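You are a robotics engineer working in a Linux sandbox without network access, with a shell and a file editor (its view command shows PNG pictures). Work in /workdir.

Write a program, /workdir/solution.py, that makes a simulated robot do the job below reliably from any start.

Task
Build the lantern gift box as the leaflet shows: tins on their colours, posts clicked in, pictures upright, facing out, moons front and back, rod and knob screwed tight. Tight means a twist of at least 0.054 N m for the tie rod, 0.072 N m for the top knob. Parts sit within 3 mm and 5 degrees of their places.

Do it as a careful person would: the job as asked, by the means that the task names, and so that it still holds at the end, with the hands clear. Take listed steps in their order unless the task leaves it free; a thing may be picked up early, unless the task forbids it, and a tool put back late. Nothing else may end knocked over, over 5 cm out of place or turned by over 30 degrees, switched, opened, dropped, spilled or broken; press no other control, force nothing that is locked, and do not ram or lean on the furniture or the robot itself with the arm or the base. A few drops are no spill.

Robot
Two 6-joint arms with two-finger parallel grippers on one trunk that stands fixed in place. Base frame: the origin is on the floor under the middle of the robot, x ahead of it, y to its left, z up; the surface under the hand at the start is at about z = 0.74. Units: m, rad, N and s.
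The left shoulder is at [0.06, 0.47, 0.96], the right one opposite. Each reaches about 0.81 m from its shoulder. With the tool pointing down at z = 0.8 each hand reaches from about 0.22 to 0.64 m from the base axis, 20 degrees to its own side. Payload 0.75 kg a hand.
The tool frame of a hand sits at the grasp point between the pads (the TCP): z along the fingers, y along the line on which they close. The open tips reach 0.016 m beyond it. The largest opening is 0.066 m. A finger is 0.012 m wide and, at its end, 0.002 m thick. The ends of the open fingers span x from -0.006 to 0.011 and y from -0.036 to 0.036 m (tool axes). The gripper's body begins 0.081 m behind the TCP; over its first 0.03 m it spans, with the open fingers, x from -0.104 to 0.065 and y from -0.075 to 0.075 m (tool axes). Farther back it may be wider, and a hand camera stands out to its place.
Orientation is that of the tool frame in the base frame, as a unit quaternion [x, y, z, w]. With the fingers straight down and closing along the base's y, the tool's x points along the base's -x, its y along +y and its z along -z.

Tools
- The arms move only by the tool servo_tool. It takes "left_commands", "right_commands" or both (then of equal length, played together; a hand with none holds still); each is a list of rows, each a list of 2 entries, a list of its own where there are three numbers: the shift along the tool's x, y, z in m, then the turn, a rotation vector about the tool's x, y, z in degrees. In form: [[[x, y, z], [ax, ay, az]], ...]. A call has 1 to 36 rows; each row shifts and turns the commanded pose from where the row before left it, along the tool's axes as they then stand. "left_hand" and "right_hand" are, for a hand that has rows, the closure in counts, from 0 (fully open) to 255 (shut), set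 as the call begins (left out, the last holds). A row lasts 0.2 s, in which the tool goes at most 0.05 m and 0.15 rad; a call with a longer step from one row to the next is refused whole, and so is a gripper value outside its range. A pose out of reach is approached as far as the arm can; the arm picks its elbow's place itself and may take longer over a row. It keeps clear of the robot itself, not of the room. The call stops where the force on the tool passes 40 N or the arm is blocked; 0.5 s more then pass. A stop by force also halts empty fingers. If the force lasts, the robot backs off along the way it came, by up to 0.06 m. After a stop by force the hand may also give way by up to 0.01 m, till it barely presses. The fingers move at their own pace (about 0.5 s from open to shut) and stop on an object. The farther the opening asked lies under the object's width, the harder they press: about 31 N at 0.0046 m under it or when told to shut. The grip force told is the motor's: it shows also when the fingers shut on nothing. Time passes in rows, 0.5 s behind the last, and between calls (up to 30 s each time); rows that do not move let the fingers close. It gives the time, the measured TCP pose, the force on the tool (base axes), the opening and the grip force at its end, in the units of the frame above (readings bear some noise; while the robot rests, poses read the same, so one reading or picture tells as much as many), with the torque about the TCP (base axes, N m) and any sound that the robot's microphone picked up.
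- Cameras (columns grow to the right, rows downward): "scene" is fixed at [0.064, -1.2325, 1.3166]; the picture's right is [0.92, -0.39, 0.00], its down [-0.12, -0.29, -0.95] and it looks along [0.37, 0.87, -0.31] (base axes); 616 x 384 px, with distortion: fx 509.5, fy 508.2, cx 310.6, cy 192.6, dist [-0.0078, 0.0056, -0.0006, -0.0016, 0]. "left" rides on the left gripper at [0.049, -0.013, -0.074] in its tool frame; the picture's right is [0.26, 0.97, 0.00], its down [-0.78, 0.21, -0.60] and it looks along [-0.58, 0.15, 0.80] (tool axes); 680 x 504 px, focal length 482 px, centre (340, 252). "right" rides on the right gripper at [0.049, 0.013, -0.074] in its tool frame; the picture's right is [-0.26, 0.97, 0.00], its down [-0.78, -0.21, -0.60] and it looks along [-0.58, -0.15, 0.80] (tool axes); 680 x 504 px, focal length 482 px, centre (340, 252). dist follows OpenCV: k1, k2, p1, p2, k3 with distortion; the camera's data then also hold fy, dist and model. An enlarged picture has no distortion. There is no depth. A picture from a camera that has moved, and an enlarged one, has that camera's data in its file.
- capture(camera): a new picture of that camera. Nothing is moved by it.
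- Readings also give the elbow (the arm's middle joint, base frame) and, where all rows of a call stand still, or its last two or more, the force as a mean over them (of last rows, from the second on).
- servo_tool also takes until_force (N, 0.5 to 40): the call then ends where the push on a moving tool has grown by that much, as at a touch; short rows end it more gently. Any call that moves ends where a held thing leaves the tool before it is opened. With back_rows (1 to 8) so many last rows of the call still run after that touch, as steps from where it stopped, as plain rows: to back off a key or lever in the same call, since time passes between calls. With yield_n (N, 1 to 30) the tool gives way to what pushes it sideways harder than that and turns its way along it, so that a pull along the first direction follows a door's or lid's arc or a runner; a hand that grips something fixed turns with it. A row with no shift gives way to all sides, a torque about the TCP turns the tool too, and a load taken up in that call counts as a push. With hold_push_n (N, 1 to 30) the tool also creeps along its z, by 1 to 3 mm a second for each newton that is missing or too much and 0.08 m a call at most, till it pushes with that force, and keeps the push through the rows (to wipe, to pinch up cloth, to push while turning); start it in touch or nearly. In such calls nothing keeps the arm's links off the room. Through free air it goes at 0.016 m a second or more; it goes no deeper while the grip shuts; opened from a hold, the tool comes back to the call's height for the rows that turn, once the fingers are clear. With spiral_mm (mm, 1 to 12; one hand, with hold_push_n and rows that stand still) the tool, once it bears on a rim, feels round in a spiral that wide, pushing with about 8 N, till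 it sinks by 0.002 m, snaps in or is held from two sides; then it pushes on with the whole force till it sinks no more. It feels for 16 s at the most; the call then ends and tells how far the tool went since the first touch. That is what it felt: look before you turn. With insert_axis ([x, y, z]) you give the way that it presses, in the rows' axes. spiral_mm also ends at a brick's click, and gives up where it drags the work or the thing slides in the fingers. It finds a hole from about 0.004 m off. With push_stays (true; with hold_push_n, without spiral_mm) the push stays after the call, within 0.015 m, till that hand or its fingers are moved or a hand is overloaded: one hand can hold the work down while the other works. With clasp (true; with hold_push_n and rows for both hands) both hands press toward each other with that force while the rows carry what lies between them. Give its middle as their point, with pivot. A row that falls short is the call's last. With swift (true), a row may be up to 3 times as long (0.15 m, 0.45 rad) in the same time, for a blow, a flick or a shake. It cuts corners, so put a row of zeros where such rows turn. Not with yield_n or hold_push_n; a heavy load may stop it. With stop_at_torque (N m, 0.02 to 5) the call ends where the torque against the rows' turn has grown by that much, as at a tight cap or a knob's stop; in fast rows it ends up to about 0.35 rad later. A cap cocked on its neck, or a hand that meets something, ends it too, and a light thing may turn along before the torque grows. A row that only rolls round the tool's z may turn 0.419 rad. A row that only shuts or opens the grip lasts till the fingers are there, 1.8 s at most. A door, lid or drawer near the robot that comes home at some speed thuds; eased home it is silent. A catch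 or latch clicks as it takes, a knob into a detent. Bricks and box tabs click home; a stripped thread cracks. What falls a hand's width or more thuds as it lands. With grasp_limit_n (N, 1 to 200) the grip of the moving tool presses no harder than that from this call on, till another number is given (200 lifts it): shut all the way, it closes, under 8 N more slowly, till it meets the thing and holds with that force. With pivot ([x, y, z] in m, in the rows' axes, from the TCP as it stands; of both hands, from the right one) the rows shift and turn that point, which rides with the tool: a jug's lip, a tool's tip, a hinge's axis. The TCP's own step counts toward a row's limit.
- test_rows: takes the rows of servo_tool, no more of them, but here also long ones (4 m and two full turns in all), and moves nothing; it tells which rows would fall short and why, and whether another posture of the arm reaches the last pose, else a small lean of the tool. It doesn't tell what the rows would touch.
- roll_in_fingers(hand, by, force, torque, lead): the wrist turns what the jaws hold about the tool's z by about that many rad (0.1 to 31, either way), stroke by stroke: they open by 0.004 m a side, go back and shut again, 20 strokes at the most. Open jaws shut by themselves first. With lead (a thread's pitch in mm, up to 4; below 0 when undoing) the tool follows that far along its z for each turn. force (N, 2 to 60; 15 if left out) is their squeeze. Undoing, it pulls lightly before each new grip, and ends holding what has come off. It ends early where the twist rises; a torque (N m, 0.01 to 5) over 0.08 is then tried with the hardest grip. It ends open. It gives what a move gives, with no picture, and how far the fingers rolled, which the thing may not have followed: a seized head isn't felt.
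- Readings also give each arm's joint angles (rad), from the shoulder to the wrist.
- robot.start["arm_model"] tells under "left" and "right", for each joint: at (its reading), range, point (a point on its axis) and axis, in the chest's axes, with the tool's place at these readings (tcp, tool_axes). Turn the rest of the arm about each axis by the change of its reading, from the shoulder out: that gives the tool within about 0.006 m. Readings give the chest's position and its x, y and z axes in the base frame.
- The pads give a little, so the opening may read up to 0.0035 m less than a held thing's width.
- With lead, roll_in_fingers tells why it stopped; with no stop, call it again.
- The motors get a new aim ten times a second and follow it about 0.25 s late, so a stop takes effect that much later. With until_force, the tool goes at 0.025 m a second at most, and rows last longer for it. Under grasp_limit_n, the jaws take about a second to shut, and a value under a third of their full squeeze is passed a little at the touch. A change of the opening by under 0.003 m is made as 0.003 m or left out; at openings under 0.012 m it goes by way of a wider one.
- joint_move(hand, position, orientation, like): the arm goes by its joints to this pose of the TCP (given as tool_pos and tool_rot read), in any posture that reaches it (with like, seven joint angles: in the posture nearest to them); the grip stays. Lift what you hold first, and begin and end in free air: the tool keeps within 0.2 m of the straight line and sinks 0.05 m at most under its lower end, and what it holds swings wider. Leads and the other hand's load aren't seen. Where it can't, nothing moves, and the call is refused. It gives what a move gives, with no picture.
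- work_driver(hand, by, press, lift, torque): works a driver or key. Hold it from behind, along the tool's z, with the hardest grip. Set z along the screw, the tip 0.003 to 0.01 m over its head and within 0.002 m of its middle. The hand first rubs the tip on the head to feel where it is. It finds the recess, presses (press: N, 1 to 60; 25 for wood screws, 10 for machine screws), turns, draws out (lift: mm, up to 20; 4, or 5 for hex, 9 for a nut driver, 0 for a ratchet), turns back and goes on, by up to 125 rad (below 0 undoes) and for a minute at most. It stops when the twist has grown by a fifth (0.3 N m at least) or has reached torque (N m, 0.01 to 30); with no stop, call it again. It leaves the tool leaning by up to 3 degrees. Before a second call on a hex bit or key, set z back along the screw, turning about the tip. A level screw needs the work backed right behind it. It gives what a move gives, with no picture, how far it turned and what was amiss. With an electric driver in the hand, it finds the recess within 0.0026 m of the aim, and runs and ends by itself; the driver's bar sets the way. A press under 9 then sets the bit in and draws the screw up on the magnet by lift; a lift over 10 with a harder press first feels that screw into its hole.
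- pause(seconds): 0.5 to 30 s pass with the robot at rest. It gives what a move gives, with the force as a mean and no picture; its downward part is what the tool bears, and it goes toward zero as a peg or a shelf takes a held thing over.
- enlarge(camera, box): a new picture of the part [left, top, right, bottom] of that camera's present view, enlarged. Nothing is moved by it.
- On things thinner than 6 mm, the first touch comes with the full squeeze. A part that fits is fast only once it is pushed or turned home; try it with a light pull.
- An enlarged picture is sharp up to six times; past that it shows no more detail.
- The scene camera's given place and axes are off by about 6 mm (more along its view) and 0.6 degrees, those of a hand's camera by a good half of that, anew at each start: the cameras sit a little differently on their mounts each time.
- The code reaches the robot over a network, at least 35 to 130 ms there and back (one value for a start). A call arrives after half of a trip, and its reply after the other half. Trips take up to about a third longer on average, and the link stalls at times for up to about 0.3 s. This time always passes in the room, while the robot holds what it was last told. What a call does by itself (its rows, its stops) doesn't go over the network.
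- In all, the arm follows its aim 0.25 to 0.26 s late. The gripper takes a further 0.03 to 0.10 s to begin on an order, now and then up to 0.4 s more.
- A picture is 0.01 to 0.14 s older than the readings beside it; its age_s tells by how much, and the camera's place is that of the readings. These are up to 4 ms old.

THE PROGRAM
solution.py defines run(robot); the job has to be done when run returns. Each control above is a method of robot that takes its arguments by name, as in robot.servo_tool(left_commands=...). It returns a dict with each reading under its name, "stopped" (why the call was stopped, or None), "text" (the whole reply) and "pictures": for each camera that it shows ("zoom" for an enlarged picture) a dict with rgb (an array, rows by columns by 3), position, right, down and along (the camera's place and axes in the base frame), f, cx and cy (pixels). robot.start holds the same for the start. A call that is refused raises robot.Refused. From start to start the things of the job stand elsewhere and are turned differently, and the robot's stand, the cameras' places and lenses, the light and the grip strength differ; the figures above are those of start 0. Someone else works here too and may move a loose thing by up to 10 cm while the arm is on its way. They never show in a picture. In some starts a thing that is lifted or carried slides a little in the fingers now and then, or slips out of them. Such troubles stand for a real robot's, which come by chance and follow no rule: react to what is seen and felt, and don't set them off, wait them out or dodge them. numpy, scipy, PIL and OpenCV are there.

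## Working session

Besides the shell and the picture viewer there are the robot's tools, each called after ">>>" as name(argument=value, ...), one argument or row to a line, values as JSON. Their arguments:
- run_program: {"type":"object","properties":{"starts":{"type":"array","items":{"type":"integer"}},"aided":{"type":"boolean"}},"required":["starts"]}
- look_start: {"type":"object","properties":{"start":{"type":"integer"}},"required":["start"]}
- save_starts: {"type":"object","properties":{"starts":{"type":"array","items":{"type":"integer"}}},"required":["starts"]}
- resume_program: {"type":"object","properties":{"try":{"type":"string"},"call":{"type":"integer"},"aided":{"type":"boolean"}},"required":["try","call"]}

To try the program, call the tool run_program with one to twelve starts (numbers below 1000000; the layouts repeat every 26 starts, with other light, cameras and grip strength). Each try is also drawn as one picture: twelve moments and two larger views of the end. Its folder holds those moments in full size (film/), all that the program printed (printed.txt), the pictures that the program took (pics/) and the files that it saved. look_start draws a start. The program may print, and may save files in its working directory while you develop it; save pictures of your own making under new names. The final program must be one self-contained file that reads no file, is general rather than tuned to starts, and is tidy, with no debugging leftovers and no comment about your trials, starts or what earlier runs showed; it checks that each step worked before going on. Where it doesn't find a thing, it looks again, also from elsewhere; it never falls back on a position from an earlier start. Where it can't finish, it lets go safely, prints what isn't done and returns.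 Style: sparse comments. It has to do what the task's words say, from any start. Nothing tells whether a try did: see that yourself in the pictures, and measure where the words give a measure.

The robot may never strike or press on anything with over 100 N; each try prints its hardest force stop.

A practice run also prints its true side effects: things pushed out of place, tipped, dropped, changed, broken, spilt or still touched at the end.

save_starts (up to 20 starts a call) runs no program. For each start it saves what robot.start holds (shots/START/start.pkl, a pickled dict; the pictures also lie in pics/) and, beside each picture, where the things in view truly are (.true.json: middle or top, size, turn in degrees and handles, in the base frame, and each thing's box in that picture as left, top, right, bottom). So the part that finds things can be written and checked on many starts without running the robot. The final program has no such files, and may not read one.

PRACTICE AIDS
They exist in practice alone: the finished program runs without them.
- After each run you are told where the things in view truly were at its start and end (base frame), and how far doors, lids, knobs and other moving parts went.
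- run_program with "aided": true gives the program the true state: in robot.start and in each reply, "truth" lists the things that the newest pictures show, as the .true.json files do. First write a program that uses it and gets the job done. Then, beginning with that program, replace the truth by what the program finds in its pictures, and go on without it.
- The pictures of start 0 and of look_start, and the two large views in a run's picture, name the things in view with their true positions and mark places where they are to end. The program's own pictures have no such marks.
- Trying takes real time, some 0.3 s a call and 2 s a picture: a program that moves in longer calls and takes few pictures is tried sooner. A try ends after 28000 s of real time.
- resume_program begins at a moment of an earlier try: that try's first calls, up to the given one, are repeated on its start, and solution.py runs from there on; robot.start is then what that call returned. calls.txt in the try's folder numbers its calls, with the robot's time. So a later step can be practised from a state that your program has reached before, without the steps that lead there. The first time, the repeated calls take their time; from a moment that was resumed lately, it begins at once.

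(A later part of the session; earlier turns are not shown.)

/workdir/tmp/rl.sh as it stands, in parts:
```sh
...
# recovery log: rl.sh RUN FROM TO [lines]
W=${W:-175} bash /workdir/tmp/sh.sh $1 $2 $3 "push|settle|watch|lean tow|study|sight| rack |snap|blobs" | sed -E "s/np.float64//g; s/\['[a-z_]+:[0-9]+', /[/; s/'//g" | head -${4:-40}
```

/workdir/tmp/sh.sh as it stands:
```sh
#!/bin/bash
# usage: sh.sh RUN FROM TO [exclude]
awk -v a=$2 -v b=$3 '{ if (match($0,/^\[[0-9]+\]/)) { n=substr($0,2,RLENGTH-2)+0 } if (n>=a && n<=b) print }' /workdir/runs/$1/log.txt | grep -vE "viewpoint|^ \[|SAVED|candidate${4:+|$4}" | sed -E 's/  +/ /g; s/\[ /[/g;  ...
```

```bash
cd /workdir; ls runs/061_start121/*.jpg | head -30; W=200 bash tmp/sh.sh 061_start121 577 800 "settle|study|sight| rack |snap|blobs" | sed -E "s/np.float64//g" | head -90
```

```text
runs/061_start121/s0581_1_take.jpg
runs/061_start121/s0592_2_sight.jpg
runs/061_start121/s0595_3_take.jpg
runs/061_start121/s0614_4_sight.jpg
runs/061_start121/s0618_5_loose.jpg
runs/061_start121/s0618_6_loose.jpg
runs/061_start121/s0630_7_loose.jpg
runs/061_start121/s0630_8_loose.jpg
runs/061_start121/s0644_10_loose.jpg
runs/061_start121/s0644_9_loose.jpg
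runs/061_start121/s0656_11_loose.jpg
runs/061_start121/s0656_12_loose.jpg
runs/061_start121/s0668_13_loose.jpg
runs/061_start121/s0668_14_loose.jpg
runs/061_start121/s0680_15_loose.jpg
runs/061_start121/s0680_16_loose.jpg
runs/061_start121/s0692_17_loose.jpg
runs/061_start121/s0692_18_loose.jpg
runs/061_start121/s0708_19_loose.jpg
runs/061_start121/s0708_20_loose.jpg
runs/061_start121/s0722_21_loose.jpg
runs/061_start121/s0722_22_loose.jpg
runs/061_start121/s0736_23_loose.jpg
runs/061_start121/s0736_24_loose.jpg
runs/061_start121/s0749_25_loose.jpg
runs/061_start121/s0749_26_loose.jpg
runs/061_start121/s0761_27_loose.jpg
runs/061_start121/s0761_28_loose.jpg
runs/061_start121/s0774_29_loose.jpg
runs/061_start121/s0774_30_loose.jpg
[577] RESTORED 056_start121/step16.pkl
[577] STEP 16 panel 4
[577] hold left [-74.2 68. 34.46] [0.17 0. -0.98] 3 3
[584] pinch 0.02 [-1.33 0.33 7.2 ]
[585] dragged None [-3.52 5.65 6.39] [-1.7 -4.81 0.25] [-0.62 -0.07 1.19]
[586] dragged None [-2.7 6.25 6.24] [-0.26 -1.54 0.38] [-0.59 -0.01 0.43]
[592] choose panel (-2, 7.0, 7) pick z [0.15 -0.69 -0.71] at [0. 40. 112.]
[595] confirm panel (107, 0.90) [0.12 0.53 0.11 -0.01 0.03 -0.08]
[603] gripped 1.79 [0.08 0.19 0.13 -0.09 0.08 -0.04]
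[604] side [0.28 0.06 0.77] [0. -15. 112.] [-0. 0.42 -0.91]
[604] spot [0.29 0.22 0.74] 90.0
[605] DROP panel way [0.3 0.21 0.84]
[607] RETRY the panel was dropped on purpose ['place_panel:2478', 'regrip:2120', 'travel:1273', 'follow:2794']
[618] TRUTH (True, None) blossom panel [0.30, 0.27, 0.74] 0.0 err [0.97 0.06 0.75] axis [0. 1. 0.01] None
[618] hold left [-0. -3.3 14.1] [0. 0. -1.] 27 27
[623] pressed [1.5 0.25 2.14] [-2.74 2.12 24.69]
[624] left servo_tool left hand out of reach, approached as far as the arm can: row 26 (row 26: the arm would meet the robot's body; short by 0.00 m and 0.0 rad)
[624] dragged out of reach [6.1 -2.9 2.8] [-16.32 7.02 -4.46] [1.38 1.41 -0.6 ]
[630] TRUTH (True, None) blossom panel [0.28, 0.24, 0.74] -11.0 err [0.86 -1.44 -1.43] axis [0.19 0.98 0. ] None
[630] hold left [-0. -3.3 14.1] [0. 0. -1.] 23 23
[637] pressed [0.86 -1.02 3.92] [-4.56 3.62 37.9 ]
[638] left servo_tool STOP stopped in row 11 (left hand): the force on the tool passed its limit at 42 N (the readings are from after the stop); the commanded pose is now the measured one 
[638] dragged stopped in row 11 (left hand): the force on the tool passed its limit at 42 N (the readings are from after the stop); the commanded pose is now the measured one [0.1 -0.1 3.8] [-35.95 1.
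[644] TRUTH (True, None) blossom panel [0.29, 0.23, 0.74] -15.0 err [0.97 -0.34 -1.41] axis [0.25 0.97 0.01] None
[644] hold left [-0. -3.3 14.1] [0. 0. -1.] 25 25
[649] pressed [1.34 0.02 3.88] [-4.03 5.31 38.35]
[650] left servo_tool STOP stopped in row 2 (left hand): the force on the tool passed its limit at 41 N (the readings are from after the stop); the commanded pose is now the measured one 
[650] dragged stopped in row 2 (left hand): the force on the tool passed its limit at 41 N (the readings are from after the stop); the commanded pose is now the measured one [3.8 -5.5 1.3] [-56.42 -8.
[656] TRUTH (True, None) blossom panel [0.29, 0.23, 0.74] -14.0 err [0.2 -0.76 -1.05] axis [0.25 0.97 0.01] None
[656] hold left [-0. -3.3 14.1] [0. 0. -1.] 24 24
[661] pressed [0.62 -2.6 4.05] [-5.2 2.15 35.03]
[662] left servo_tool left hand out of reach, approached as far as the arm can: row 23 (row 23: the arm would meet the robot's body; short by 0.00 m and 0.0 rad)
[662] dragged out of reach [7.7 -1.9 6.6] [-19.54 8.03 -6.22] [2.03 1.7 -0.04]
[668] TRUTH (True, None) blossom panel [0.28, 0.19, 0.74] -24.0 err [0.58 -0.76 -1.25] axis [0.4 0.92 0. ] None
[668] hold left [-0. -3.3 14.1] [0. 0. -1.] 20 20
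[673] pressed [0.18 -0.23 3.79] [-1.16 1.91 30.87]
[674] left servo_tool left hand out of reach, approached as far as the arm can: row 19 (row 19: the arm would meet the robot's body; short by 0.01 m and 0.0 rad)
[674] dragged out of reach [6.5 -5.1 6.2] [-19.66 5.99 -6.27] [1.84 1.54 0.18]
[680] TRUTH (True, None) blossom panel [0.27, 0.19, 0.74] -31.0 err [1.51 -0.71 -1.76] axis [0.51 0.86 0. ] None
[680] hold left [-0. -3.3 14.1] [0. 0. -1.] 18 18
[685] left servo_tool STOP stopped in row 3 (left hand): the force on the tool passed its limit at 40 N (the readings are from after the stop); the commanded pose is now the measured one 
[685] pressed [-1.17 -0.59 4.53] [-6.1 4.71 37.77]
[686] left servo_tool left hand out of reach, approached as far as the arm can: row 17 (row 17: the arm would meet the robot's body; short by 0.00 m and 0.0 rad)
[686] dragged out of reach [4.2 -4. 0.6] [-13.09 5.04 -6. ] [1.31 1.15 -0.09]
[692] TRUTH (True, None) blossom panel [0.27, 0.17, 0.74] -39.0 err [1.24 -0.16 -1.38] axis [0.63 0.78 0. ] None
[692] RETRY a fallen panel can't be picked up ['place_panel:2468', 'pick_up_panel:2450']
[694] hold left [-0. -3.3 14.1] [0. 0. -1.] 18 18
[701] pressed [0.74 1.87 3.89] [-8.26 12.32 32.65]
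[702] left servo_tool left hand out of reach, approached as far as the arm can: row 17 (row 17: the arm would meet the robot's body; short by 0.00 m and 0.0 rad)
[702] dragged out of reach [7.7 -2.9 9.2] [-19.74 8. -6.33] [1.71 1.69 -0.36]
[708] TRUTH (True, None) blossom panel [0.26, 0.18, 0.74] -48.0 err [1.45 0.48 -0.68] axis [0.74 0.68 -0. ] None
[708] hold left [1.65 -2.86 14.1 ] [0. 0. -1.] 16 16
[715] pressed [2.56 -3.46 3.49] [-0.52 -0.74 26.19]
[716] left servo_tool left hand out of reach, approached as far as the arm can: row 15 (row 15: the arm would meet the robot's body; short by 0.00 m and 0.0 rad)
[716] dragged out of reach [7. -2.2 8.5] [-15.44 5.06 -5.73] [1.46 1.21 -0.21]
[722] TRUTH (True, None) blossom panel [0.26, 0.18, 0.74] -52.0 err [0.72 -0.07 -0.52] axis [0.79 0.61 -0. ] None
[722] hold left [1.65 -2.86 14.1 ] [0. 0. -1.] 15 15
[729] pressed [0.93 0.3 2.92] [-2.53 2.58 29.18]
[730] left servo_tool left hand out of reach, approached as far as the arm can: row 14 (row 14: the arm would meet the robot's body; short by 0.00 m and 0.0 rad)
[730] dragged out of reach [6.1 -4.2 6.6] [-14.02 7.9 -5.79] [1.97 1.66 -0.25]
[736] TRUTH (True, None) blossom panel [0.26, 0.18, 0.74] -59.0 err [0.4 0.68 -0.23] axis [0.85 0.52 0. ] None
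[736] hold left [1.65 -2.86 14.1 ] [0. 0. -1.] 12 12
[742] pressed [0.77 -1.14 2.66] [-2.61 1.47 27.85]
[743] left servo_tool left hand out of reach, approached as far as the arm can: row 11 (row 11: the arm would meet the robot's body; short by 0.00 m and 0.0 rad)
[743] dragged out of reach [7. -4.2 8.5] [-14.9 7.37 -6.19] [1.74 1.57 -0.24]
[749] TRUTH (True, None) blossom panel [0.26, 0.16, 0.74] -67.0 err [0.82 1.08 -0.57] axis [0.92 0.4 0. ] None
[749] hold left [1.65 -2.86 14.1 ] [0. 0. -1.] 12 12
[754] pressed [-0.16 -1.1 3.18] [-4.32 2.5 26.48]
[755] left servo_tool left hand out of reach, approached as far as the arm can: row 11 (row 11: the arm would meet the robot's body; short by 0.00 m and 0.0 rad)
[755] dragged out of reach [5.8 -2.8 5.8] [-14.11 7.27 -6.31] [1.64 1.38 0.06]
[761] TRUTH (True, None) blossom panel [0.26, 0.16, 0.74] -70.0 err [0.97 0.98 -0.59] axis [0.94 0.34 -0. ] None
[761] hold left [1.65 -2.86 14.1 ] [0. 0. -1.] 11 11
[767] pressed [1.45 -2.56 3.34] [-1.27 -0.59 24.55]
[768] left servo_tool left hand out of reach, approached as far as the arm can: row 10 (row 10: the arm would meet the robot's body; short by 0.00 m and 0.0 rad)
[768] dragged out of reach [7.4 -3.7 7.5] [-14.35 5.73 -6.23] [1.68 0.76 -0.36]
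[774] TRUTH (True, None) blossom panel [0.25, 0.17, 0.74] -73.0 err [0.71 0.7 -0.38] axis [0.96 0.29 -0. ] None
[774] RETRY a fallen panel can't be picked up ['place_panel:2468', 'pick_up_panel:2450']
[776] hold left [1.65 -2.86 14.1 ] [0. 0. -1.] 10 10
[778] OUTCOME panel 4 way capped 201
[783] END real 605 [125. 0.] cpu 47
```

```bash
cd /workdir && wc -l src/*.py && cat build.py && ls dev tmp | head -150
```

```text
   131 src/a_geom.py
   501 src/b_vision.py
   154 src/c_parts.py
   354 src/d_arm.py
   318 src/e_cell.py
   356 src/f_find.py
   740 src/g_job.py
    78 src/h_run.py
  2632 total
import sys,glob,re
final='final' in sys.argv
parts=[open(f).read().rstrip('\n')+'\n' for f in sorted(glob.glob('src/*.py'))]
s='\n\n'.join(parts)
if final:
    s=''.join(l for l in s.splitlines(True) if not l.rstrip().endswith('#dbg'))
else:
    s+='\n\n'+open('dev/dbg.py').read()
    for f in sys.argv[1:]: s+='\n\n'+open(f).read()
open('solution.py','w').write(s)
compile(s,'solution.py','exec')
dev:
aided.py
dbg.py
drop.py
dry.py
e1.py
e10.py
e11.py
e12.py
e13.py
e14.py
e15.py
e16.py
e17.py
e2.py
e3.py
e4.py
e5.py
e6.py
e7.py
e8.py
e9.py
full.py
meas.py
res.py
tools.py
x0.py

tmp:
a.txt
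a0.txt
a1.txt
acc.pkl
b.txt
cal1.pkl
cal1.py
cal2.py
cal3.py
cal4.py
cl.py
col.py
crop.py
d1.txt
d2.txt
d32.py
det.py
dpanel.py
dry10839
dry10840
dry11476
dry11477
dry11723
dry13333
dry13334
dry13354
dry13355
dry13356
dry13379
dry13461
dry13462
dry13550
dry15008
dry15027
dry15095
dry6100
dry6119
dry6120
dry6142
dry6160
dry6848
dry6849
dry6850
dry6851
dry7468
dry7663
dry7750
dry7751
dry7771
dry7772
dry7792
dry7793
dry9966
dry9967
dryA.txt
dryB.txt
dstand.py
e1.py
e2.py
e3.py
e4.py
e5.py
e50.py
e51.py
e52.py
e53.py
ed.py
fall.py
ft.py
g1.py
grid.py
k1.py
l120_0.jpg
l120_1.jpg
l125_0.jpg
l125_1.jpg
lay.py
lg.sh
log.txt
m.png
mbase.py
mfing.py
mfing2.py
mm.py
mont.py
mount.pkl
mrack.py
mrack2.py
nf.py
o0.txt
o1.py
o1.txt
o2.py
o2.txt
o3.py
o4.py
op.py
p1.py
pf.py
plot.py
pre.py
prof
r1.py
r2.py
reach.py
reach2.py
reach3.py
rect.npy
rect.py
ring.py
rl.sh
sh.sh
slides.py
sol_050.py
sol_051.py
sol_053.py
sol_060.py
sol_dry.py
sol_old.py
src_050
src_051
```

```bash
cd /workdir && cat src/g_job.py
```

```text
# ---------------------------------------------------------------- the job

BENCH = np.array([0.28, 0.002])  # where both hands reach the box with their fingers upright
PRESS = 7.0
SPOTS = ((0.29, 0.22), (0.29, 0.28), (0.25, 0.25), (0.33, 0.25))  # free table beside it
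CLEARINGS = ((0.31, 0.21), (0.31, 0.29), (0.31, 0.38), (0.46, -0.02), (0.44, -0.06))  # for fallen parts; both hands reach the last two


class Mouth:
    """Where a corner of a held part, its toe, enters a hole. Poses are mm and degrees from there, x toward the toe."""

    def __init__(self, arm, part, base, toe, depth, heading=None):
        self.arm, self.part, self.base = arm, part, base
        self.toe = level(*np.array(toe) * MM, np.arctan2(toe[1], toe[0]) if heading is None else heading)
        self.entry = shifted(part.goal, EZ * depth * MM) @ self.toe
        self.last, self.path = None, []

    @property
    def pose(self):
        return self.base.pose @ self.entry

    @property
    def state(self):
        return untwist(inv(self.pose) @ self.part.pose @ self.toe) / spread(1, 1)

    def tool(self, *x):
        return self.pose @ twist(np.r_[x, np.zeros(6 - len(x))] * spread(1, 1)) @ inv(self.part.T @ self.toe)

    def hover(self, *x):
        self.arm.move(self.tool(*x), 0.005, still=2)
        self.arm.settle(self.tool(*x), self.pose[:3, 3], (1.2, 1.2, 2), 3)
        self.last = np.r_[self.state, 0, 0, 0]

    def push(self, *x, force=(0, 0, 0), wait=True, step=3.0):
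        """Steers the toe toward a pose, with the arm's springs set to press it on with a force (N)."""
        x = np.r_[x, np.zeros(6 - len(x)), force]
        n = int(np.abs((x - self.last) * [1, 1, 1, 1, 1, 1, 3, 3, 1]).max() / step) + 1
        for y in np.linspace(self.last, x, n + 1)[1:]:
            strain = self.arm.strain(self.pose[:3, :3] @ y[6:], apply(self.pose, y[:3] * MM))
            self.path.append(self.arm.solve(self.tool(*y[:6])) + strain)
        self.last = x
        if wait:
            path, self.path = self.path, []
            if self.arm.follow(path, still=1, touching=True):
                self.last = np.r_[self.state, 0, 0, 0]
            note("      push", x[:6], x[6:], "->", self.state, self.arm.force)  #dbg
        return self.state

    def wiggle(self, z, enough):
        """Pushes down, and to all sides in turn, till the toe has sunk far enough."""
        back = -3 * unit(self.push(0, 0, z, force=(0, 0, -1.5))[:2])
        for R in (np.eye(3), *quarters()[1:], 1.7 * np.eye(3)):
            if self.state[2] > enough:
                x, y = R[:2, :2] @ back
                self.push(x, y, z, force=(0.2 * x, 0.2 * y, -1.5))
        return self.state[2] <= enough

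    def glide(self, depths):
        """Lets the part down in stages, as long as it runs freely."""
        for z in depths:
            sag = self.arm.sag
            stopped = self.arm.move(self.tool(0, 0, z), 0.006)
            note("      slide", self.state, self.arm.force)  #dbg
            if stopped or self.state[2] > z + 6:
                self.arm.sag = self.arm.sag if stopped else sag
                self.arm.ease()
                return

    def withdraw(self, height):
        self.arm.ease()
        self.arm.lift((height - min(self.state[2], 0)) * MM, step=0.004, still=3)


def way_through(*stops):
    return [blend(a, b, s) for a, b in zip(stops, stops[1:])
            for s in np.linspace(0, 1, int(norm(untwist(inv(a) @ b) * [1, 1, 1, 0, 0, 0.15]) / 0.012) + 2)[1:]]


class Job(Kit):
    def reach_for(self, arms, body, holds, poses, tilts=(10, 20, 30, 36, 44)):
        """Goes over the best of the holds (cost, the fingertips' place, width) to drag a body by from the first pose through the rest."""
        grips = []
        for arm, (cost, hold, width), tilt in itertools.product(arms, holds, tilts):
            R = hold[:3, :3] @ aim(0, tilt * DEG)
            G = frame(hold[:3, 3] - R @ FINGERTIP, R)
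            path = arm.sweep([shifted(poses[0], EZ * 0.04) @ G] + [shifted(T @ G, EZ * 0.002) for T in poses])
            share = (len(path) - 2) / (len(poses) - 1)
            if arm.load is None and share > 0.3 and self.gap(arm, path[1], [body, *arm.mate.bodies], width + 0.02) > 0.002:
                cost += tilt + 20 * np.abs(path)[:, 3].max() + 100 * arms.index(arm) + (share < 1) * (150 - 100 * share)
                grips.append((cost, arm, G, width, path))
        if not grips:
            raise Trouble(f"the {body.name} is out of reach")
        _, arm, G, width, path = min(grips, key=lambda g: g[0])
        note("   hold", arm.side, G[:3, 3] / MM, G[:3, 2], len(path) - 1, len(poses))  #dbg
        self.rest(arm.mate)
        arm.grip(width + 0.025)
        self.travel(arm, path[0])
        return arm, G, width, path

    def slide(self, arms, body, holds, poses):
        """Pinches a body and drags it over the table through these poses."""
        start = body.T
        arm, G, width, path = self.reach_for(arms, body, holds, [start] + poses)
        self.confirm(arm, body)
        arm.settle(shifted(start @ G, EZ * 0.026), within=(2, 2, 3))
        arm.move(start @ G, 0.005)
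        arm.settle(start @ G, within=(2, 2, 1.5))
        arm.grip(0.0)
        note("pinch", arm.opening, arm.force)  #dbg
        if abs(arm.opening - width) > 0.008:
            raise Missing(body, "isn't between the fingers")
        self.calibration.forget(body)
        try:
            arm.drag(path[2:])
        finally:
            T = arm.pose @ inv(G)
            body.T = level(*T[:2, 3], start[2, 3], yaw_of(T))
        arm.ease()
        arm.grip(width + 0.02)
        arm.lift(0.05)
        arm.grip(0.066)

    def way_to_bench(self):
        """Poses of the base on its way along the rack to the bench."""
        base, start = self.base, self.base.T
        square_on = yaw_of(start) - wrap(yaw_of(start) - yaw_of(self.rack.T), np.pi / 2)
        end = level(*BENCH, TABLE + FEET, yaw_of(start) - wrap(yaw_of(start), np.pi / 2))
        x = apply(inv(self.rack.T), start[:3, 3])[0]
        skin = base.shape.skin[base.shape.skin[:, 2] > 0.01]

        def lane(y):
            return [level(*apply(self.rack.T, (at, y, 0))[:2], TABLE + FEET, square_on) for at in (x - 0.02, min(x - 0.03, -0.225))]

        def risk(poses):
            room = [min(b.shape.gap(apply(inv(b.pose) @ T, skin), 0.03) for b in self.things if not b.rides_on(base)) for T in poses]
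            return np.sum(np.exp(-np.array(room) / 0.005) + 0.01)
        return min([way_through(start, end)] + [way_through(start, *lane(y), end) for y in np.arange(-0.24, -0.3, -0.01)], key=risk)

    def place_base(self, within=0.007):
        """Slides the base to the bench, by the web between two wells or by something on it, and measures it there."""
        base, turns = self.base, [frame(R=R) for R in quarters()]
        for attempt in range(3):
            if norm(base.place[:2] - BENCH) < (0.007 if attempt else within) and abs(wrap(yaw_of(base.T), np.pi / 2)) < 7 * DEG:
                return
            holds = [(3 * side, A @ frame(np.array([side * WELL, 0, DECK - 9]) * MM), 0.017) for A in turns for side in (-1, 1)]
            holds += [(40 * (1 + (part.name == "tin")), part.T @ frame(EZ * (part.shape.skin[:, 2].max() - 0.02)) @ A, part.width)
                      for part in self.family(base, ("base", "panel")) for A in turns]
            self.slide([self.right, self.left], base, holds, self.way_to_bench())
            for arm in (self.right, self.left):
                if arm.load is None:
                    self.rest(arm.mate)
                    looks = [((-70 * arm.sign,), 0.28, (15,)), ((-130 * arm.sign, -120 * arm.sign), 0.28, (10,))]
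                    self.calibrate(arm, base, self.family(base, ["panel"]), EZ * DECK * MM, looks, 1)
            note("   bench", base.place / MM, yaw_of(base.T) / DEG)  #dbg

    def slide_rack(self, goal):
        """Slides the rack by the web between two of its empty holes."""
        webs = [(-y / 5, frame(np.array([TIN_SLOTS[0][0], y, RACK_TOP - 7]) * MM), 0.025) for y in (-68, 0, 68)]
        self.slide([self.left], self.rack, webs, way_through(self.rack.T, goal))
        self.relocate(self.rack)
        note("   rack at", self.rack.place / MM, yaw_of(self.rack.T) / DEG, "for", goal[:2, 3] / MM, yaw_of(goal) / DEG)  #dbg

    def bring_rack(self, panel, grips):
        """Draws the rack nearer and turns it a little, if the panel is beyond the arm's reach."""
        rack, arm = self.rack, self.left

        def stretch(T, panel):
            return min(arm.chain.stretch(shifted(T @ panel.slot @ G, EZ * 0.03)) for G in grips)
        for attempt in range(3):
            if panel.parent is not rack or stretch(rack.T, panel) < 0.972:
                return
            self.rack_home = rack.T if self.rack_home is None else self.rack_home
            shifts = sorted(itertools.product(range(0, -120, -5), range(0, 100, 5)), key=norm)
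            goals = (level(*rack.place[:2] + np.array(shift) * MM, TABLE, 15 * DEG) for shift in shifts)
            goal = next((T for T in goals if all(stretch(T, other) < 0.95 for other in self.panels if other.parent is rack)
                         and self.base.shape.gap(apply(inv(self.base.T) @ T, rack.shape.skin), 0.03) > 0.02), None)
            if goal is None:
                raise Trouble("the panels are out of reach")
            self.slide_rack(goal)

    def return_rack(self):
        for attempt in range(3):
            if self.rack_home is None or norm(untwist(inv(self.rack_home) @ self.rack.T) / spread(20, 12)) < 1:
                return
            self.slide_rack(self.rack_home)

    def grasp(self, arm, part, G, opening, axial=False):
        T = part.pose @ G
        back = (-T[:3, 2] if axial else EZ) * (apply(part.pose, part.shape.skin)[:, 2].max() - T[2, 3] + 0.026)
        arm.grip(opening)
        self.travel(arm, arm.solve(shifted(T, back), np.zeros(6)))
        self.confirm(arm, part)
        T = part.pose @ G
        arm.settle(shifted(T, back), within=(1.5, 1.5, 6), tries=3)
        arm.move(T, 0.01, still=2)
        arm.settle(T, within=(1.5, 1.5, 3), tries=3)
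        before = arm.pose  #dbg
        arm.grip(0.0)
        note("   gripped", arm.opening / MM, untwist(inv(before) @ arm.pose) / spread(1, 1))  #dbg
        if not 0.4 * part.width < arm.opening < part.width + 0.004:
            raise Missing(part, "isn't between the fingers")

    @staticmethod
    def shut_on(arm, pose, G):
        """The pose in the hand of a part that stood so, once the fingers have centred it."""
        return twist(untwist(inv(arm.pose) @ pose @ G) * [1, 0, 1, 0, 1, 0]) @ inv(G)

    def take(self, arm, part, options, opening, lifts, release=None, axial=False):
        """Picks a part up by the best of the options; gives the grip and the place that go with it."""
        G, place = self.choose(arm, part, options, opening, lifts, release)
        self.grasp(arm, part, G, opening, axial)
        part.origin, stocked = part.pose, part.parent is self.rack
        part.parent, part.T, arm.load = arm.hand, self.shut_on(arm, part.origin, G), part
        arm.lift(lifts[0])
        if not stocked:
            self.back_off(arm)
        return G, place

    def hold(self, arm, part, options, opening, lifts, release=None):
        """Gets a part into the hand, with a grip that serves to build it in."""
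        if arm.load is None or part.grip is None:
            self.stand(part)
            part.grip, place = self.take(arm, part, options, opening, lifts, release)
            part.goal = inv(self.base.pose) @ place
        elif self.has_slid(part):
            self.regrip(arm, part)

    def stand(self, part):
        """Sees to it that a part stands free and upright."""
        for arm in self.arms:
            if arm.load is part:
                self.put_down(arm, part, part.origin)
        for attempt in range(4):
            if part.pose[2, 2] > 0.95:
                if part.parent is None:
                    part.T = part.T @ level(0, 0, 0, wrap(yaw_of(part.T), np.pi / 2) - yaw_of(part.T))
                return
            try:
                self.turn_up(self.left, part)
            except NoGrip:
                self.turn_up(self.right, part)
        raise Trouble(f"the {part.name} won't stand")

    def turn_up(self, arm, part):
        """Takes a lying part with the hand tilted one way, and stands it on the table with the hand tilted the other.

        Where there is no room for that, it is laid down where there is.
        """
        radius, length, opening = part.width / 2, part.shape.skin[:, 2].max(), part.width + 0.02
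        roll = turn_about(part.T[:3, 2], part.T[:3, 0], 0.05 * rot(EZ * (arm.heading(part.place) + 4 * self.stray) * DEG)[:, 0] - EZ)
        part.T = part.T @ level(0, 0, 0, roll - wrap(roll, np.pi / 2) * (part.name == "post"))

        def grip(share, tilt, roll, side=0.0):
            R = aim(0, tilt * DEG, roll * DEG)
            dip = 0.01 * R[0, 2] + 0.005 * abs(R[0, 0])
            pad = EZ * share * length - EX * max(0, dip - radius + 0.001)
            return level(0, 0, 0, side * DEG) @ frame(pad - R @ (FINGERTIP - EZ * 0.01), R)

        def room(numbers):
            q = arm.chain.solve(shifted(part.T, EZ * 0.006) @ grip(*numbers), 0.0, 0.98)
            return -1 if q is None else self.gap(arm, q, arm.mate.bodies, opening, 0.006)
        plain = list(itertools.product((0.3, 0.5, 0.7, 0.85), (10, 25, 38, 48, 58, 70, 90, 110, 130), (0, 180), [0]))
        odd = self.dice.uniform((0.12, 10, 0, -35), (0.88, 150, 2, 35), (1200, 4)) * (1, 1, 1, part.name != "post")
        odd[:, 2] = odd[:, 2] // 1 * 180
        grips = [(300 * abs(x[0] - 0.55) * length + 0.3 * abs(x[1] - 55) + abs(x[3]), grip(*x)) for x in plain + sorted(odd, key=room)[-16:]]
        places = []
        for spot, yaw in itertools.product(CLEARINGS if arm is self.left else CLEARINGS[-2:], range(0, 360, 30)):
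            standing = level(*spot, TABLE, yaw * DEG)
            lying = standing @ frame(EZ * radius, rot(EY * np.pi / 2)) @ frame(-EZ * length / 2)
            ease = max(self.ease_of(self.left, [shifted(lying, EZ * 0.006) @ grip(0.5, 53, roll)], [part], opening) for roll in (0, 180))
            places += [(cost + 10 * self.whim(), T) for cost, T in ((0, standing), (300 - 20 * ease, lying))
                       if cost < 400 and self.room_for(part, T, 0.03) > 0.02]
        options = [(a + b, G, T) for a, G in grips for b, T in places if (T @ G)[2, 2] < -0.3]
        part.grip = None
        self.put_down(arm, part, self.take(arm, part, options, opening, (0.05, 0.04))[1])

    def has_slid(self, part):
        change = untwist(part.T @ part.grip)
        return norm(change[:3]) > 0.011 or norm(change[3:]) > {"rod": 2.5, "knob": 6}.get(part.name, 9) * DEG

    def mind(self, arm, part, floor=0.0):
        if self.watch(arm, part, floor) < 0.35:
            raise Trouble(f"the {part.name} doesn't show in the fingers")
        if self.has_slid(part):
< truncated lines 285-490 >
...pening < 0.4 * part.width:
                raise Missing(part, "isn't between the fingers")
            arm.follow([arm.q + arm.strain(-4 * EZ, arm.pose[:3, 3])], touching=True, still=0)
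        else:
            arm.grip(part.width + 0.02)
            if np.mean(twists[-12:]) < 0.7 * tight:
                raise Trouble(f"the {part.name} doesn't get tight")
        arm.lift(part.shape.skin[:, 2].max() + 0.025 - part.grip[2, 3])
        if not self.seated(arm.mate, part):
            raise Missing(part, "isn't in its place")

    def place_rod(self):
        arm, rod = self.left, self.rod
        if rod.parent is self.base:
            self.grasp(arm, rod, rod.grip, 0.034)
        else:
            square_on, foot = wrap(yaw_of(self.base.T), np.pi / 2), apply(self.base.pose, EZ * DECK * MM)
            options = [(h / 3, frame(EZ * h * MM, aim(heading * DEG)), level(*foot, square_on - heading * DEG))
                       for heading in range(-180, 180, 15) for h in (162, 175, 190)]
            self.hold(arm, rod, options, 0.034, (0.035, 0.08))
            mouth = Mouth(arm, rod, self.base, (0, 0, 0), STUD, square_on - yaw_of(self.base.pose @ rod.goal))
            self.travel(arm, arm.solve(mouth.tool(0, 0, 75), np.zeros(6)))
            self.observe(arm, [mouth.pose[:3, 3] + np.array(p) * MM for z in (2, 20, 40) for p in square(4, z)], [mouth.tool(0)])
            self.mind(arm, rod)
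            mouth.hover(0, 0, 14)
            self.seek(mouth)
        self.screw(arm, rod, 35, 0.054)

    @staticmethod
    def edge_grip(offset, tilt, depth):
        """On a panel's top edge, the hand tilted in the panel's plane."""
        return frame(np.array([0, offset, PANEL_HEIGHT - depth]) * MM, aim(-np.pi / 2, tilt * DEG))

    def find_grooves(self, mouth, tip):
        """One low corner of the panel finds its groove first, then the other."""
        mouth.hover(-2, 0, 4, 0, tip)
        mouth.push(-2, 0, 0, 0, tip, wait=False)
        if not any(mouth.push(-2, y, -2, 0, tip, force=(0, 0.25 * y, -2), step=1.5)[2] < -2.5 for y in (0, 2.5, -2.5)):
            return False
        if not any(mouth.push(0.5, y, -7, 0, tip, force=(1.2, 0.2 * y, -1.5), step=1.5)[0] > -2 for y in (0, 2.5, -2.5)):
            return False
        for yaw in (0, 1.5, -1.5, 2.5, -2.5):
            state = mouth.push(0.5, 0, -9, 0, 0.5, yaw, force=(1.0, 0, -2), step=1.0)
            if state[2] + 2.1 * state[4] < -3:
                break
        self.watch(mouth.arm, mouth.part)
        x, y, z, _, tip, yaw = mouth.state
        note("   seen", mouth.state)  #dbg
        return (max(z, z + 2.1 * tip) < -2 and max(abs(x), abs(y), abs(y - 2.1 * yaw)) < 5
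                and mouth.push(0, 0, -18, force=(0, 0, -1.5), step=5)[2] < -13)

    def slot_panel(self, arm, panel):
        depth, tip = POST_HEIGHT - TENON, 3.0
        mouth = max((Mouth(arm, panel, self.base, (0, y, 0), depth) for y in (-60.4, 60.4)),
                    key=lambda m: self.ease_of(arm, [m.tool(-2, 0, 24, 0, tip)]))
        self.travel(arm, arm.solve(mouth.tool(-2, 0, 24, 0, tip), np.zeros(6)))
        points = [apply(mouth.pose, np.array([x, y, z]) * MM) for x in (5, -10, -110, -126) for y in (-4, 4) for z in (2, 40)]
        self.observe(arm, points, [mouth.tool(0, 0, 10), mouth.tool(0, 0, -depth)], False)
        for attempt in range(4):
            self.mind(arm, panel)
            if self.find_grooves(mouth, tip):
                break
            mouth.withdraw(12)
        else:
            raise Trouble("a panel doesn't find its grooves")
        mouth.glide((-35, -55, -75, -95, -112, 5 - depth))
        self.watch(arm, panel)
        note("   seen", mouth.state)  #dbg
        if mouth.state[2] > 10 - depth or norm(mouth.state[:2]) > 8:
            raise Trouble("a panel sticks in its grooves")
        self.release(arm, panel, 0.03, 0.05)

    def drag_panel(self, panel):
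        """Presses the open fingertips on a lying panel, and draws it toward the robot's stand, foot first."""
        up, yaw = panel.T[:3, 0] * np.sign(panel.T[2, 0]), turn_about(EZ, EX, panel.T[:3, 2])
        point, flat = panel.middle + 0.0015 * up + (up[2] < 0.99) * 0.035 * unit(up * up[2] - EZ), panel.middle[2] < TABLE + 0.006
        height = TABLE + 0.003 if point[2] < TABLE + 0.024 else point[2]
        start, lying = level(*point, yaw), frame(R=rot(EY * np.pi / 2)) @ frame(-panel.shape.core)

        def room(spot):
            return min(self.room_for(panel, level(*spot, TABLE + 0.01, turn) @ lying, 0.01) for turn in np.linspace(0, yaw, 5))
        spot = max(itertools.product(WALL + np.array([0.08, 0.1, 0.12]), np.arange(0.18, 0.41, 0.02)), key=lambda s: room(s) - 0.05 * norm(s - point[:2]))
        stops = [level(*spot, height, yaw), level(*spot, height), level(WALL + 0.068, spot[1], height)][:3 if flat else 1]
        holds = [(0, level(0, 0, 0, heading * DEG), 0.04) for heading in range(0, 360, 30)]
        arm, G, _, path = self.reach_for(self.arms, panel, holds, [start] + way_through(start, *stops), (0, 10, 20, 30))
        arm.settle(shifted(start @ G, EZ * 0.02), within=(2, 2, 3), tries=3)
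        arm.move(start @ G, 0.004)
        path = [q + arm.chain.strain(q, -PRESS * EZ) for q in arm.sweep([shifted(arm.chain.pose(q), -EZ * 0.002) for q in path[1:]], path[1][5], 0.99)]
        arm.follow(path[:1], still=2, touching=True)
        note("   pressed", (arm.pose - start @ G)[:3, 3] / MM, arm.force)  #dbg
        try:
            arm.drag(path[1:])
        finally:
            T = arm.pose @ inv(G)
            panel.T = level(*T[:2, 3], height, yaw_of(T)) @ inv(start) @ panel.T
        arm.ease()
        arm.lift(0.04)

    def tip_up(self, arm, panel):
        """Tips a panel up about its foot, which bears on the robot's stand, till its top edge is between the fingers."""
        foot, side, opening, slope = np.array([WALL, panel.middle[1], TABLE]), np.sign(panel.T[2, 0]), 0.03, 75 * DEG

        def tool(R, rise, radius):
            """The outer fingertip so far from the foot."""
            return frame(foot + radius * rot(-EY * rise)[:, 0] - R @ (FINGERTIP + EY * np.sign(R[0, 1]) * opening / 2), R)
        R = max((rot(EY * (np.pi / 2 - slope)) @ aim(heading) for heading in (-np.pi / 2, np.pi / 2)),
                key=lambda R: self.ease_of(arm, [shifted(tool(R, 0, 0.14), EZ * 0.02), tool(R, slope - 0.13, 0.116)], [panel], opening))
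        start = shifted(tool(R, 0, 0.143), EZ * 0.001)
        arm.grip(opening)
        self.travel(arm, arm.solve(shifted(start, EZ * 0.035), np.zeros(6)))
        arm.settle(shifted(start, EZ * 0.012), tries=3)
        poses = [shifted(start, -EZ * 0.002 - EX * x) for x in np.linspace(0, 0.022, 8)]
        poses += [tool(R, rise, 0.121 - 0.006 * rise) for rise in np.linspace(0, slope - 0.13, 24)]
        path = arm.sweep(poses, arm.q[5], 0.996)
        for n in range(0, len(path), 4):  #dbg
            arm.follow(path[n:n + 4], touching=True, still=1)  #dbg
            note("      tip", (apply(arm.pose, FINGERTIP + EY * np.sign(R[0, 1]) * opening / 2) - foot) / MM, (arm.pose - poses[n + 3])[:3, 3] / MM, arm.force)  #dbg
            arm.mate.capture()  #dbg
        arm.grip(0.0)
        note("   gripped", arm.opening / MM)  #dbg
        panel.origin = frame(foot + 0.0015 * EX, rot(EY * (np.pi / 2 - slope)) @ rot(EZ * np.pi * (side > 0)))
        if arm.opening < 0.4 * panel.width:
            raise Missing(panel, "isn't between the fingers")
        G = inv(panel.origin) @ tool(R, slope, 0.116) @ frame(EY * np.sign(R[0, 1]) * opening / 2)
        panel.parent, panel.T, arm.load = arm.hand, self.shut_on(arm, panel.origin, G), panel
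        arm.move(shifted(arm.pose, (0.015, 0, 0.02)), 0.005)

    def pick_up_panel(self, arm, panel):
        for attempt in range(6):
            if panel.middle[0] < WALL + 0.08 and panel.T[0, 2] > 0.99 and self.room_for(panel, shifted(panel.T, (0.02, 0, 0.005)), 0.01) > 0:
                self.observe(arm, apply(panel.T, panel.shape.skin[::10]), [frame(panel.middle + EZ * 0.05, aim(np.pi / 2))])  #dbg
                return self.tip_up(arm, panel)
            self.drag_panel(panel)
            self.find_loose(panel)
        raise Trouble("a fallen panel can't be picked up")

    def place_panel(self, i):
        arm, panel = self.left, self.panels[i]
        if panel.parent is self.base:
            return
        if arm.load is None:
            sides = [frame(R=R) @ frame(np.array([-SOCKET, 0, DECK]) * MM) for R in quarters()]
            sides = [T for T in sides if (abs(T[:3, 0] @ self.front) > 0.5) == (panel in self.moons)
                     and not any(other.parent is self.base and np.allclose(other.T, T) for other in self.panels)]
            panel.goal = min(sides, key=lambda T: apply(self.base.pose @ T, (0, 0, 0)) @ [-1, 1, 0])
            panel.grip = None
            options = [((offset == 0) * 5 - depth, self.edge_grip(offset, tilt, depth), None) for offset in (0, 20, 40) for tilt in (25, 35, 45) for depth in (9, 16)]
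            self.bring_rack(panel, [G for _, G, _ in options])
            if panel.pose[2, 2] > 0.6:
                options += [(cost + 5, level(0, 0, 0, np.pi) @ G, None) for cost, G, _ in options if panel.parent is None]
                self.take(arm, panel, options, 0.04, (0.028, 0), axial=True)
            else:
                self.pick_up_panel(arm, panel)
        place = self.base.pose @ panel.goal

        def ease(G):
            return self.ease_of(arm, [shifted(place @ G, EZ * h) for h in (0.003, 0.157)], [panel], 0.012)
        if panel.grip is None or ease(panel.grip) == -np.inf:
            grips = [(depth, self.edge_grip(offset, tilt, depth)) for offset in (-15, 0, 15) for tilt in (-35, -25, 25, 35, 45, 52) for depth in (9, 16)]
            panel.grip = max(grips, key=lambda g: 0.25 * g[0] + ease(g[1]))[1]
        note("   side", place[:3, 3], panel.grip[:3, 3] / MM, panel.grip[:3, 2])  #dbg
        if self.has_slid(panel):
            self.regrip(arm, panel)
        self.slot_panel(arm, panel)

    def place_roof(self, roof, size, rest):
        """Threads a roof over the rod, down to what it rests on, so many mm above the deck."""
        arm, depth, (_, _, eave, _, foot, _) = self.right, ROD_HEIGHT - rest, size
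        if roof.parent is self.base:
            return
        if arm.load is None and roof.grip is None:
            self.find_roofs([roof])
        goal, opening, turns = frame(EZ * (DECK + rest - eave) * MM), roof.width + 0.02, [frame(R=R) for R in quarters()]
        options = [(tilt, A @ frame(EZ * (foot + 17) * MM, aim(0, tilt * DEG)), self.base.pose @ goal @ B)
                   for A in turns for B in turns for tilt in range(5, 35, 5)]
        self.hold(arm, roof, options, opening, (0.06, (depth + 25) * MM))
        mouth = Mouth(arm, roof, self.base, (0, 0, eave), depth, 0.0)
        self.travel(arm, arm.solve(mouth.tool(0, 0, eave + 16), np.zeros(6)))
        points = [self.base.place + np.array(p) * MM for z in (DECK + 70, DECK + 135, DECK + ROD_HEIGHT + 20) for p in square(80, z)]
        self.observe(arm, points, [mouth.tool(0, 0, 20), mouth.tool(0, 0, -depth)], False)
        for attempt in range(4):
            self.mind(arm, roof)
            mouth.hover(0, 0, 4)
            if mouth.wiggle(-6, -3.5) and mouth.wiggle(-26, -21.5):
                break
            mouth.withdraw(10)
        else:
            raise Trouble(f"the {roof.name} doesn't go over the rod")
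        rim = eave - depth
        mouth.glide(np.linspace(-26, rim + 6, int(depth / 20) + 1)[1:])
        for attempt in range(3):
            self.watch(arm, roof)
            if mouth.state[2] > rim + 16:
                raise Trouble(f"the {roof.name} sticks on the rod")
            mouth.last = np.r_[mouth.state, 0, 0, 0]
            if any(mouth.push(0, 0, rim - 3, 0, 0, yaw, force=(0, 0, -1.5), step=1.5)[2] < rim - 2 for yaw in (0, 1, -1, 2, -2, 3, -3)):
                mouth.push(0, 0, -depth, force=(0, 0, -3))
            self.watch(arm, roof)
            note("   seen", mouth.state)  #dbg
            if mouth.state[2] < 2.5 - depth:
                break
            arm.ease()
            arm.lift(0.005, step=0.004, still=2)
        else:
            raise Trouble(f"the {roof.name} doesn't settle")
        self.release(arm, roof, opening, (depth - foot + 30) * MM)

    def stand_knob(self):
        """Takes the lying knob with the hand tilted one way, and stands it on the table with the hand tilted the other."""
        arm, knob = self.right, self.knob
        middle, axis = apply(knob.T, KNOB_MIDDLE), knob.T[:3, 2]
        side = unit(np.cross(EZ, axis))
        R = np.c_[np.cross(side, axis), side, axis]
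        knob.T = frame(middle - R @ KNOB_MIDDLE, R)

        def grip(tilt, roll):
            R = aim(0, tilt * DEG, roll)
            return frame(KNOB_MIDDLE - 0.009 * R[:, 2], R)
        spots = [level(0.31, y, TABLE, yaw * DEG) for y in (-0.27, -0.35) for yaw in range(0, 360, 30)]
        options = [(0, G, spot) for G in (grip(52, 0), grip(40, np.pi)) for spot in spots]
        lying = [level(0.36, -0.3, TABLE + 0.0144, yaw * DEG) @ frame(R=rot(EY * np.pi / 2)) @ frame(-KNOB_MIDDLE) for yaw in (-45, 0, 60, 120)]
        options += [(200, grip(90, roll), place) for roll in (0, np.pi) for place in lying]
        knob.grip = None
        self.put_down(arm, knob, self.take(arm, knob, options, 0.056, (0.05, 0.04))[1])

    def place_knob(self):
        arm, knob = self.right, self.knob
        if knob.parent is self.base:
            self.grasp(arm, knob, knob.grip, 0.056)
        else:
            if knob not in self.things:
                self.find_knob()
            if arm.load is not None and knob.grip is None:
                self.put_down(arm, knob, knob.origin)
            for attempt in range(4):
                if arm.load is None and knob.T[2, 2] < 0.9:
                    self.stand_knob()
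                    if not self.study_knob(apply(knob.T, KNOB_MIDDLE)):
                        raise Missing(knob)
            if arm.load is None:
                if knob.T[2, 2] < 0.9:
                    raise Trouble("the knob won't stand")
                knob.T = frame(apply(knob.T, KNOB_MIDDLE) - KNOB_MIDDLE)
            square_on, foot = wrap(yaw_of(self.base.T), np.pi / 2), apply(self.base.pose, EZ * (DECK + KNOB_SEAT) * MM)
            options = [(0, frame(EZ * 0.028, aim(heading * DEG)), level(*foot, square_on - heading * DEG)) for heading in range(-180, 180, 15)]
            self.hold(arm, knob, options, 0.056, (0.04, 0.025))
            mouth = Mouth(arm, knob, self.base, (0, 0, 0), ROD_HEIGHT - KNOB_SEAT, square_on - yaw_of(self.base.pose @ knob.goal))
            self.travel(arm, arm.solve(mouth.tool(0, 0, 16), np.zeros(6)))
            self.observe(arm, [mouth.pose[:3, 3] + np.array(p) * MM for z in (-30, -5, 20) for p in square(16, z)], [mouth.tool(0)], False)
            self.seek(mouth)
        self.screw(arm, knob, 39, 0.072, 14)
```

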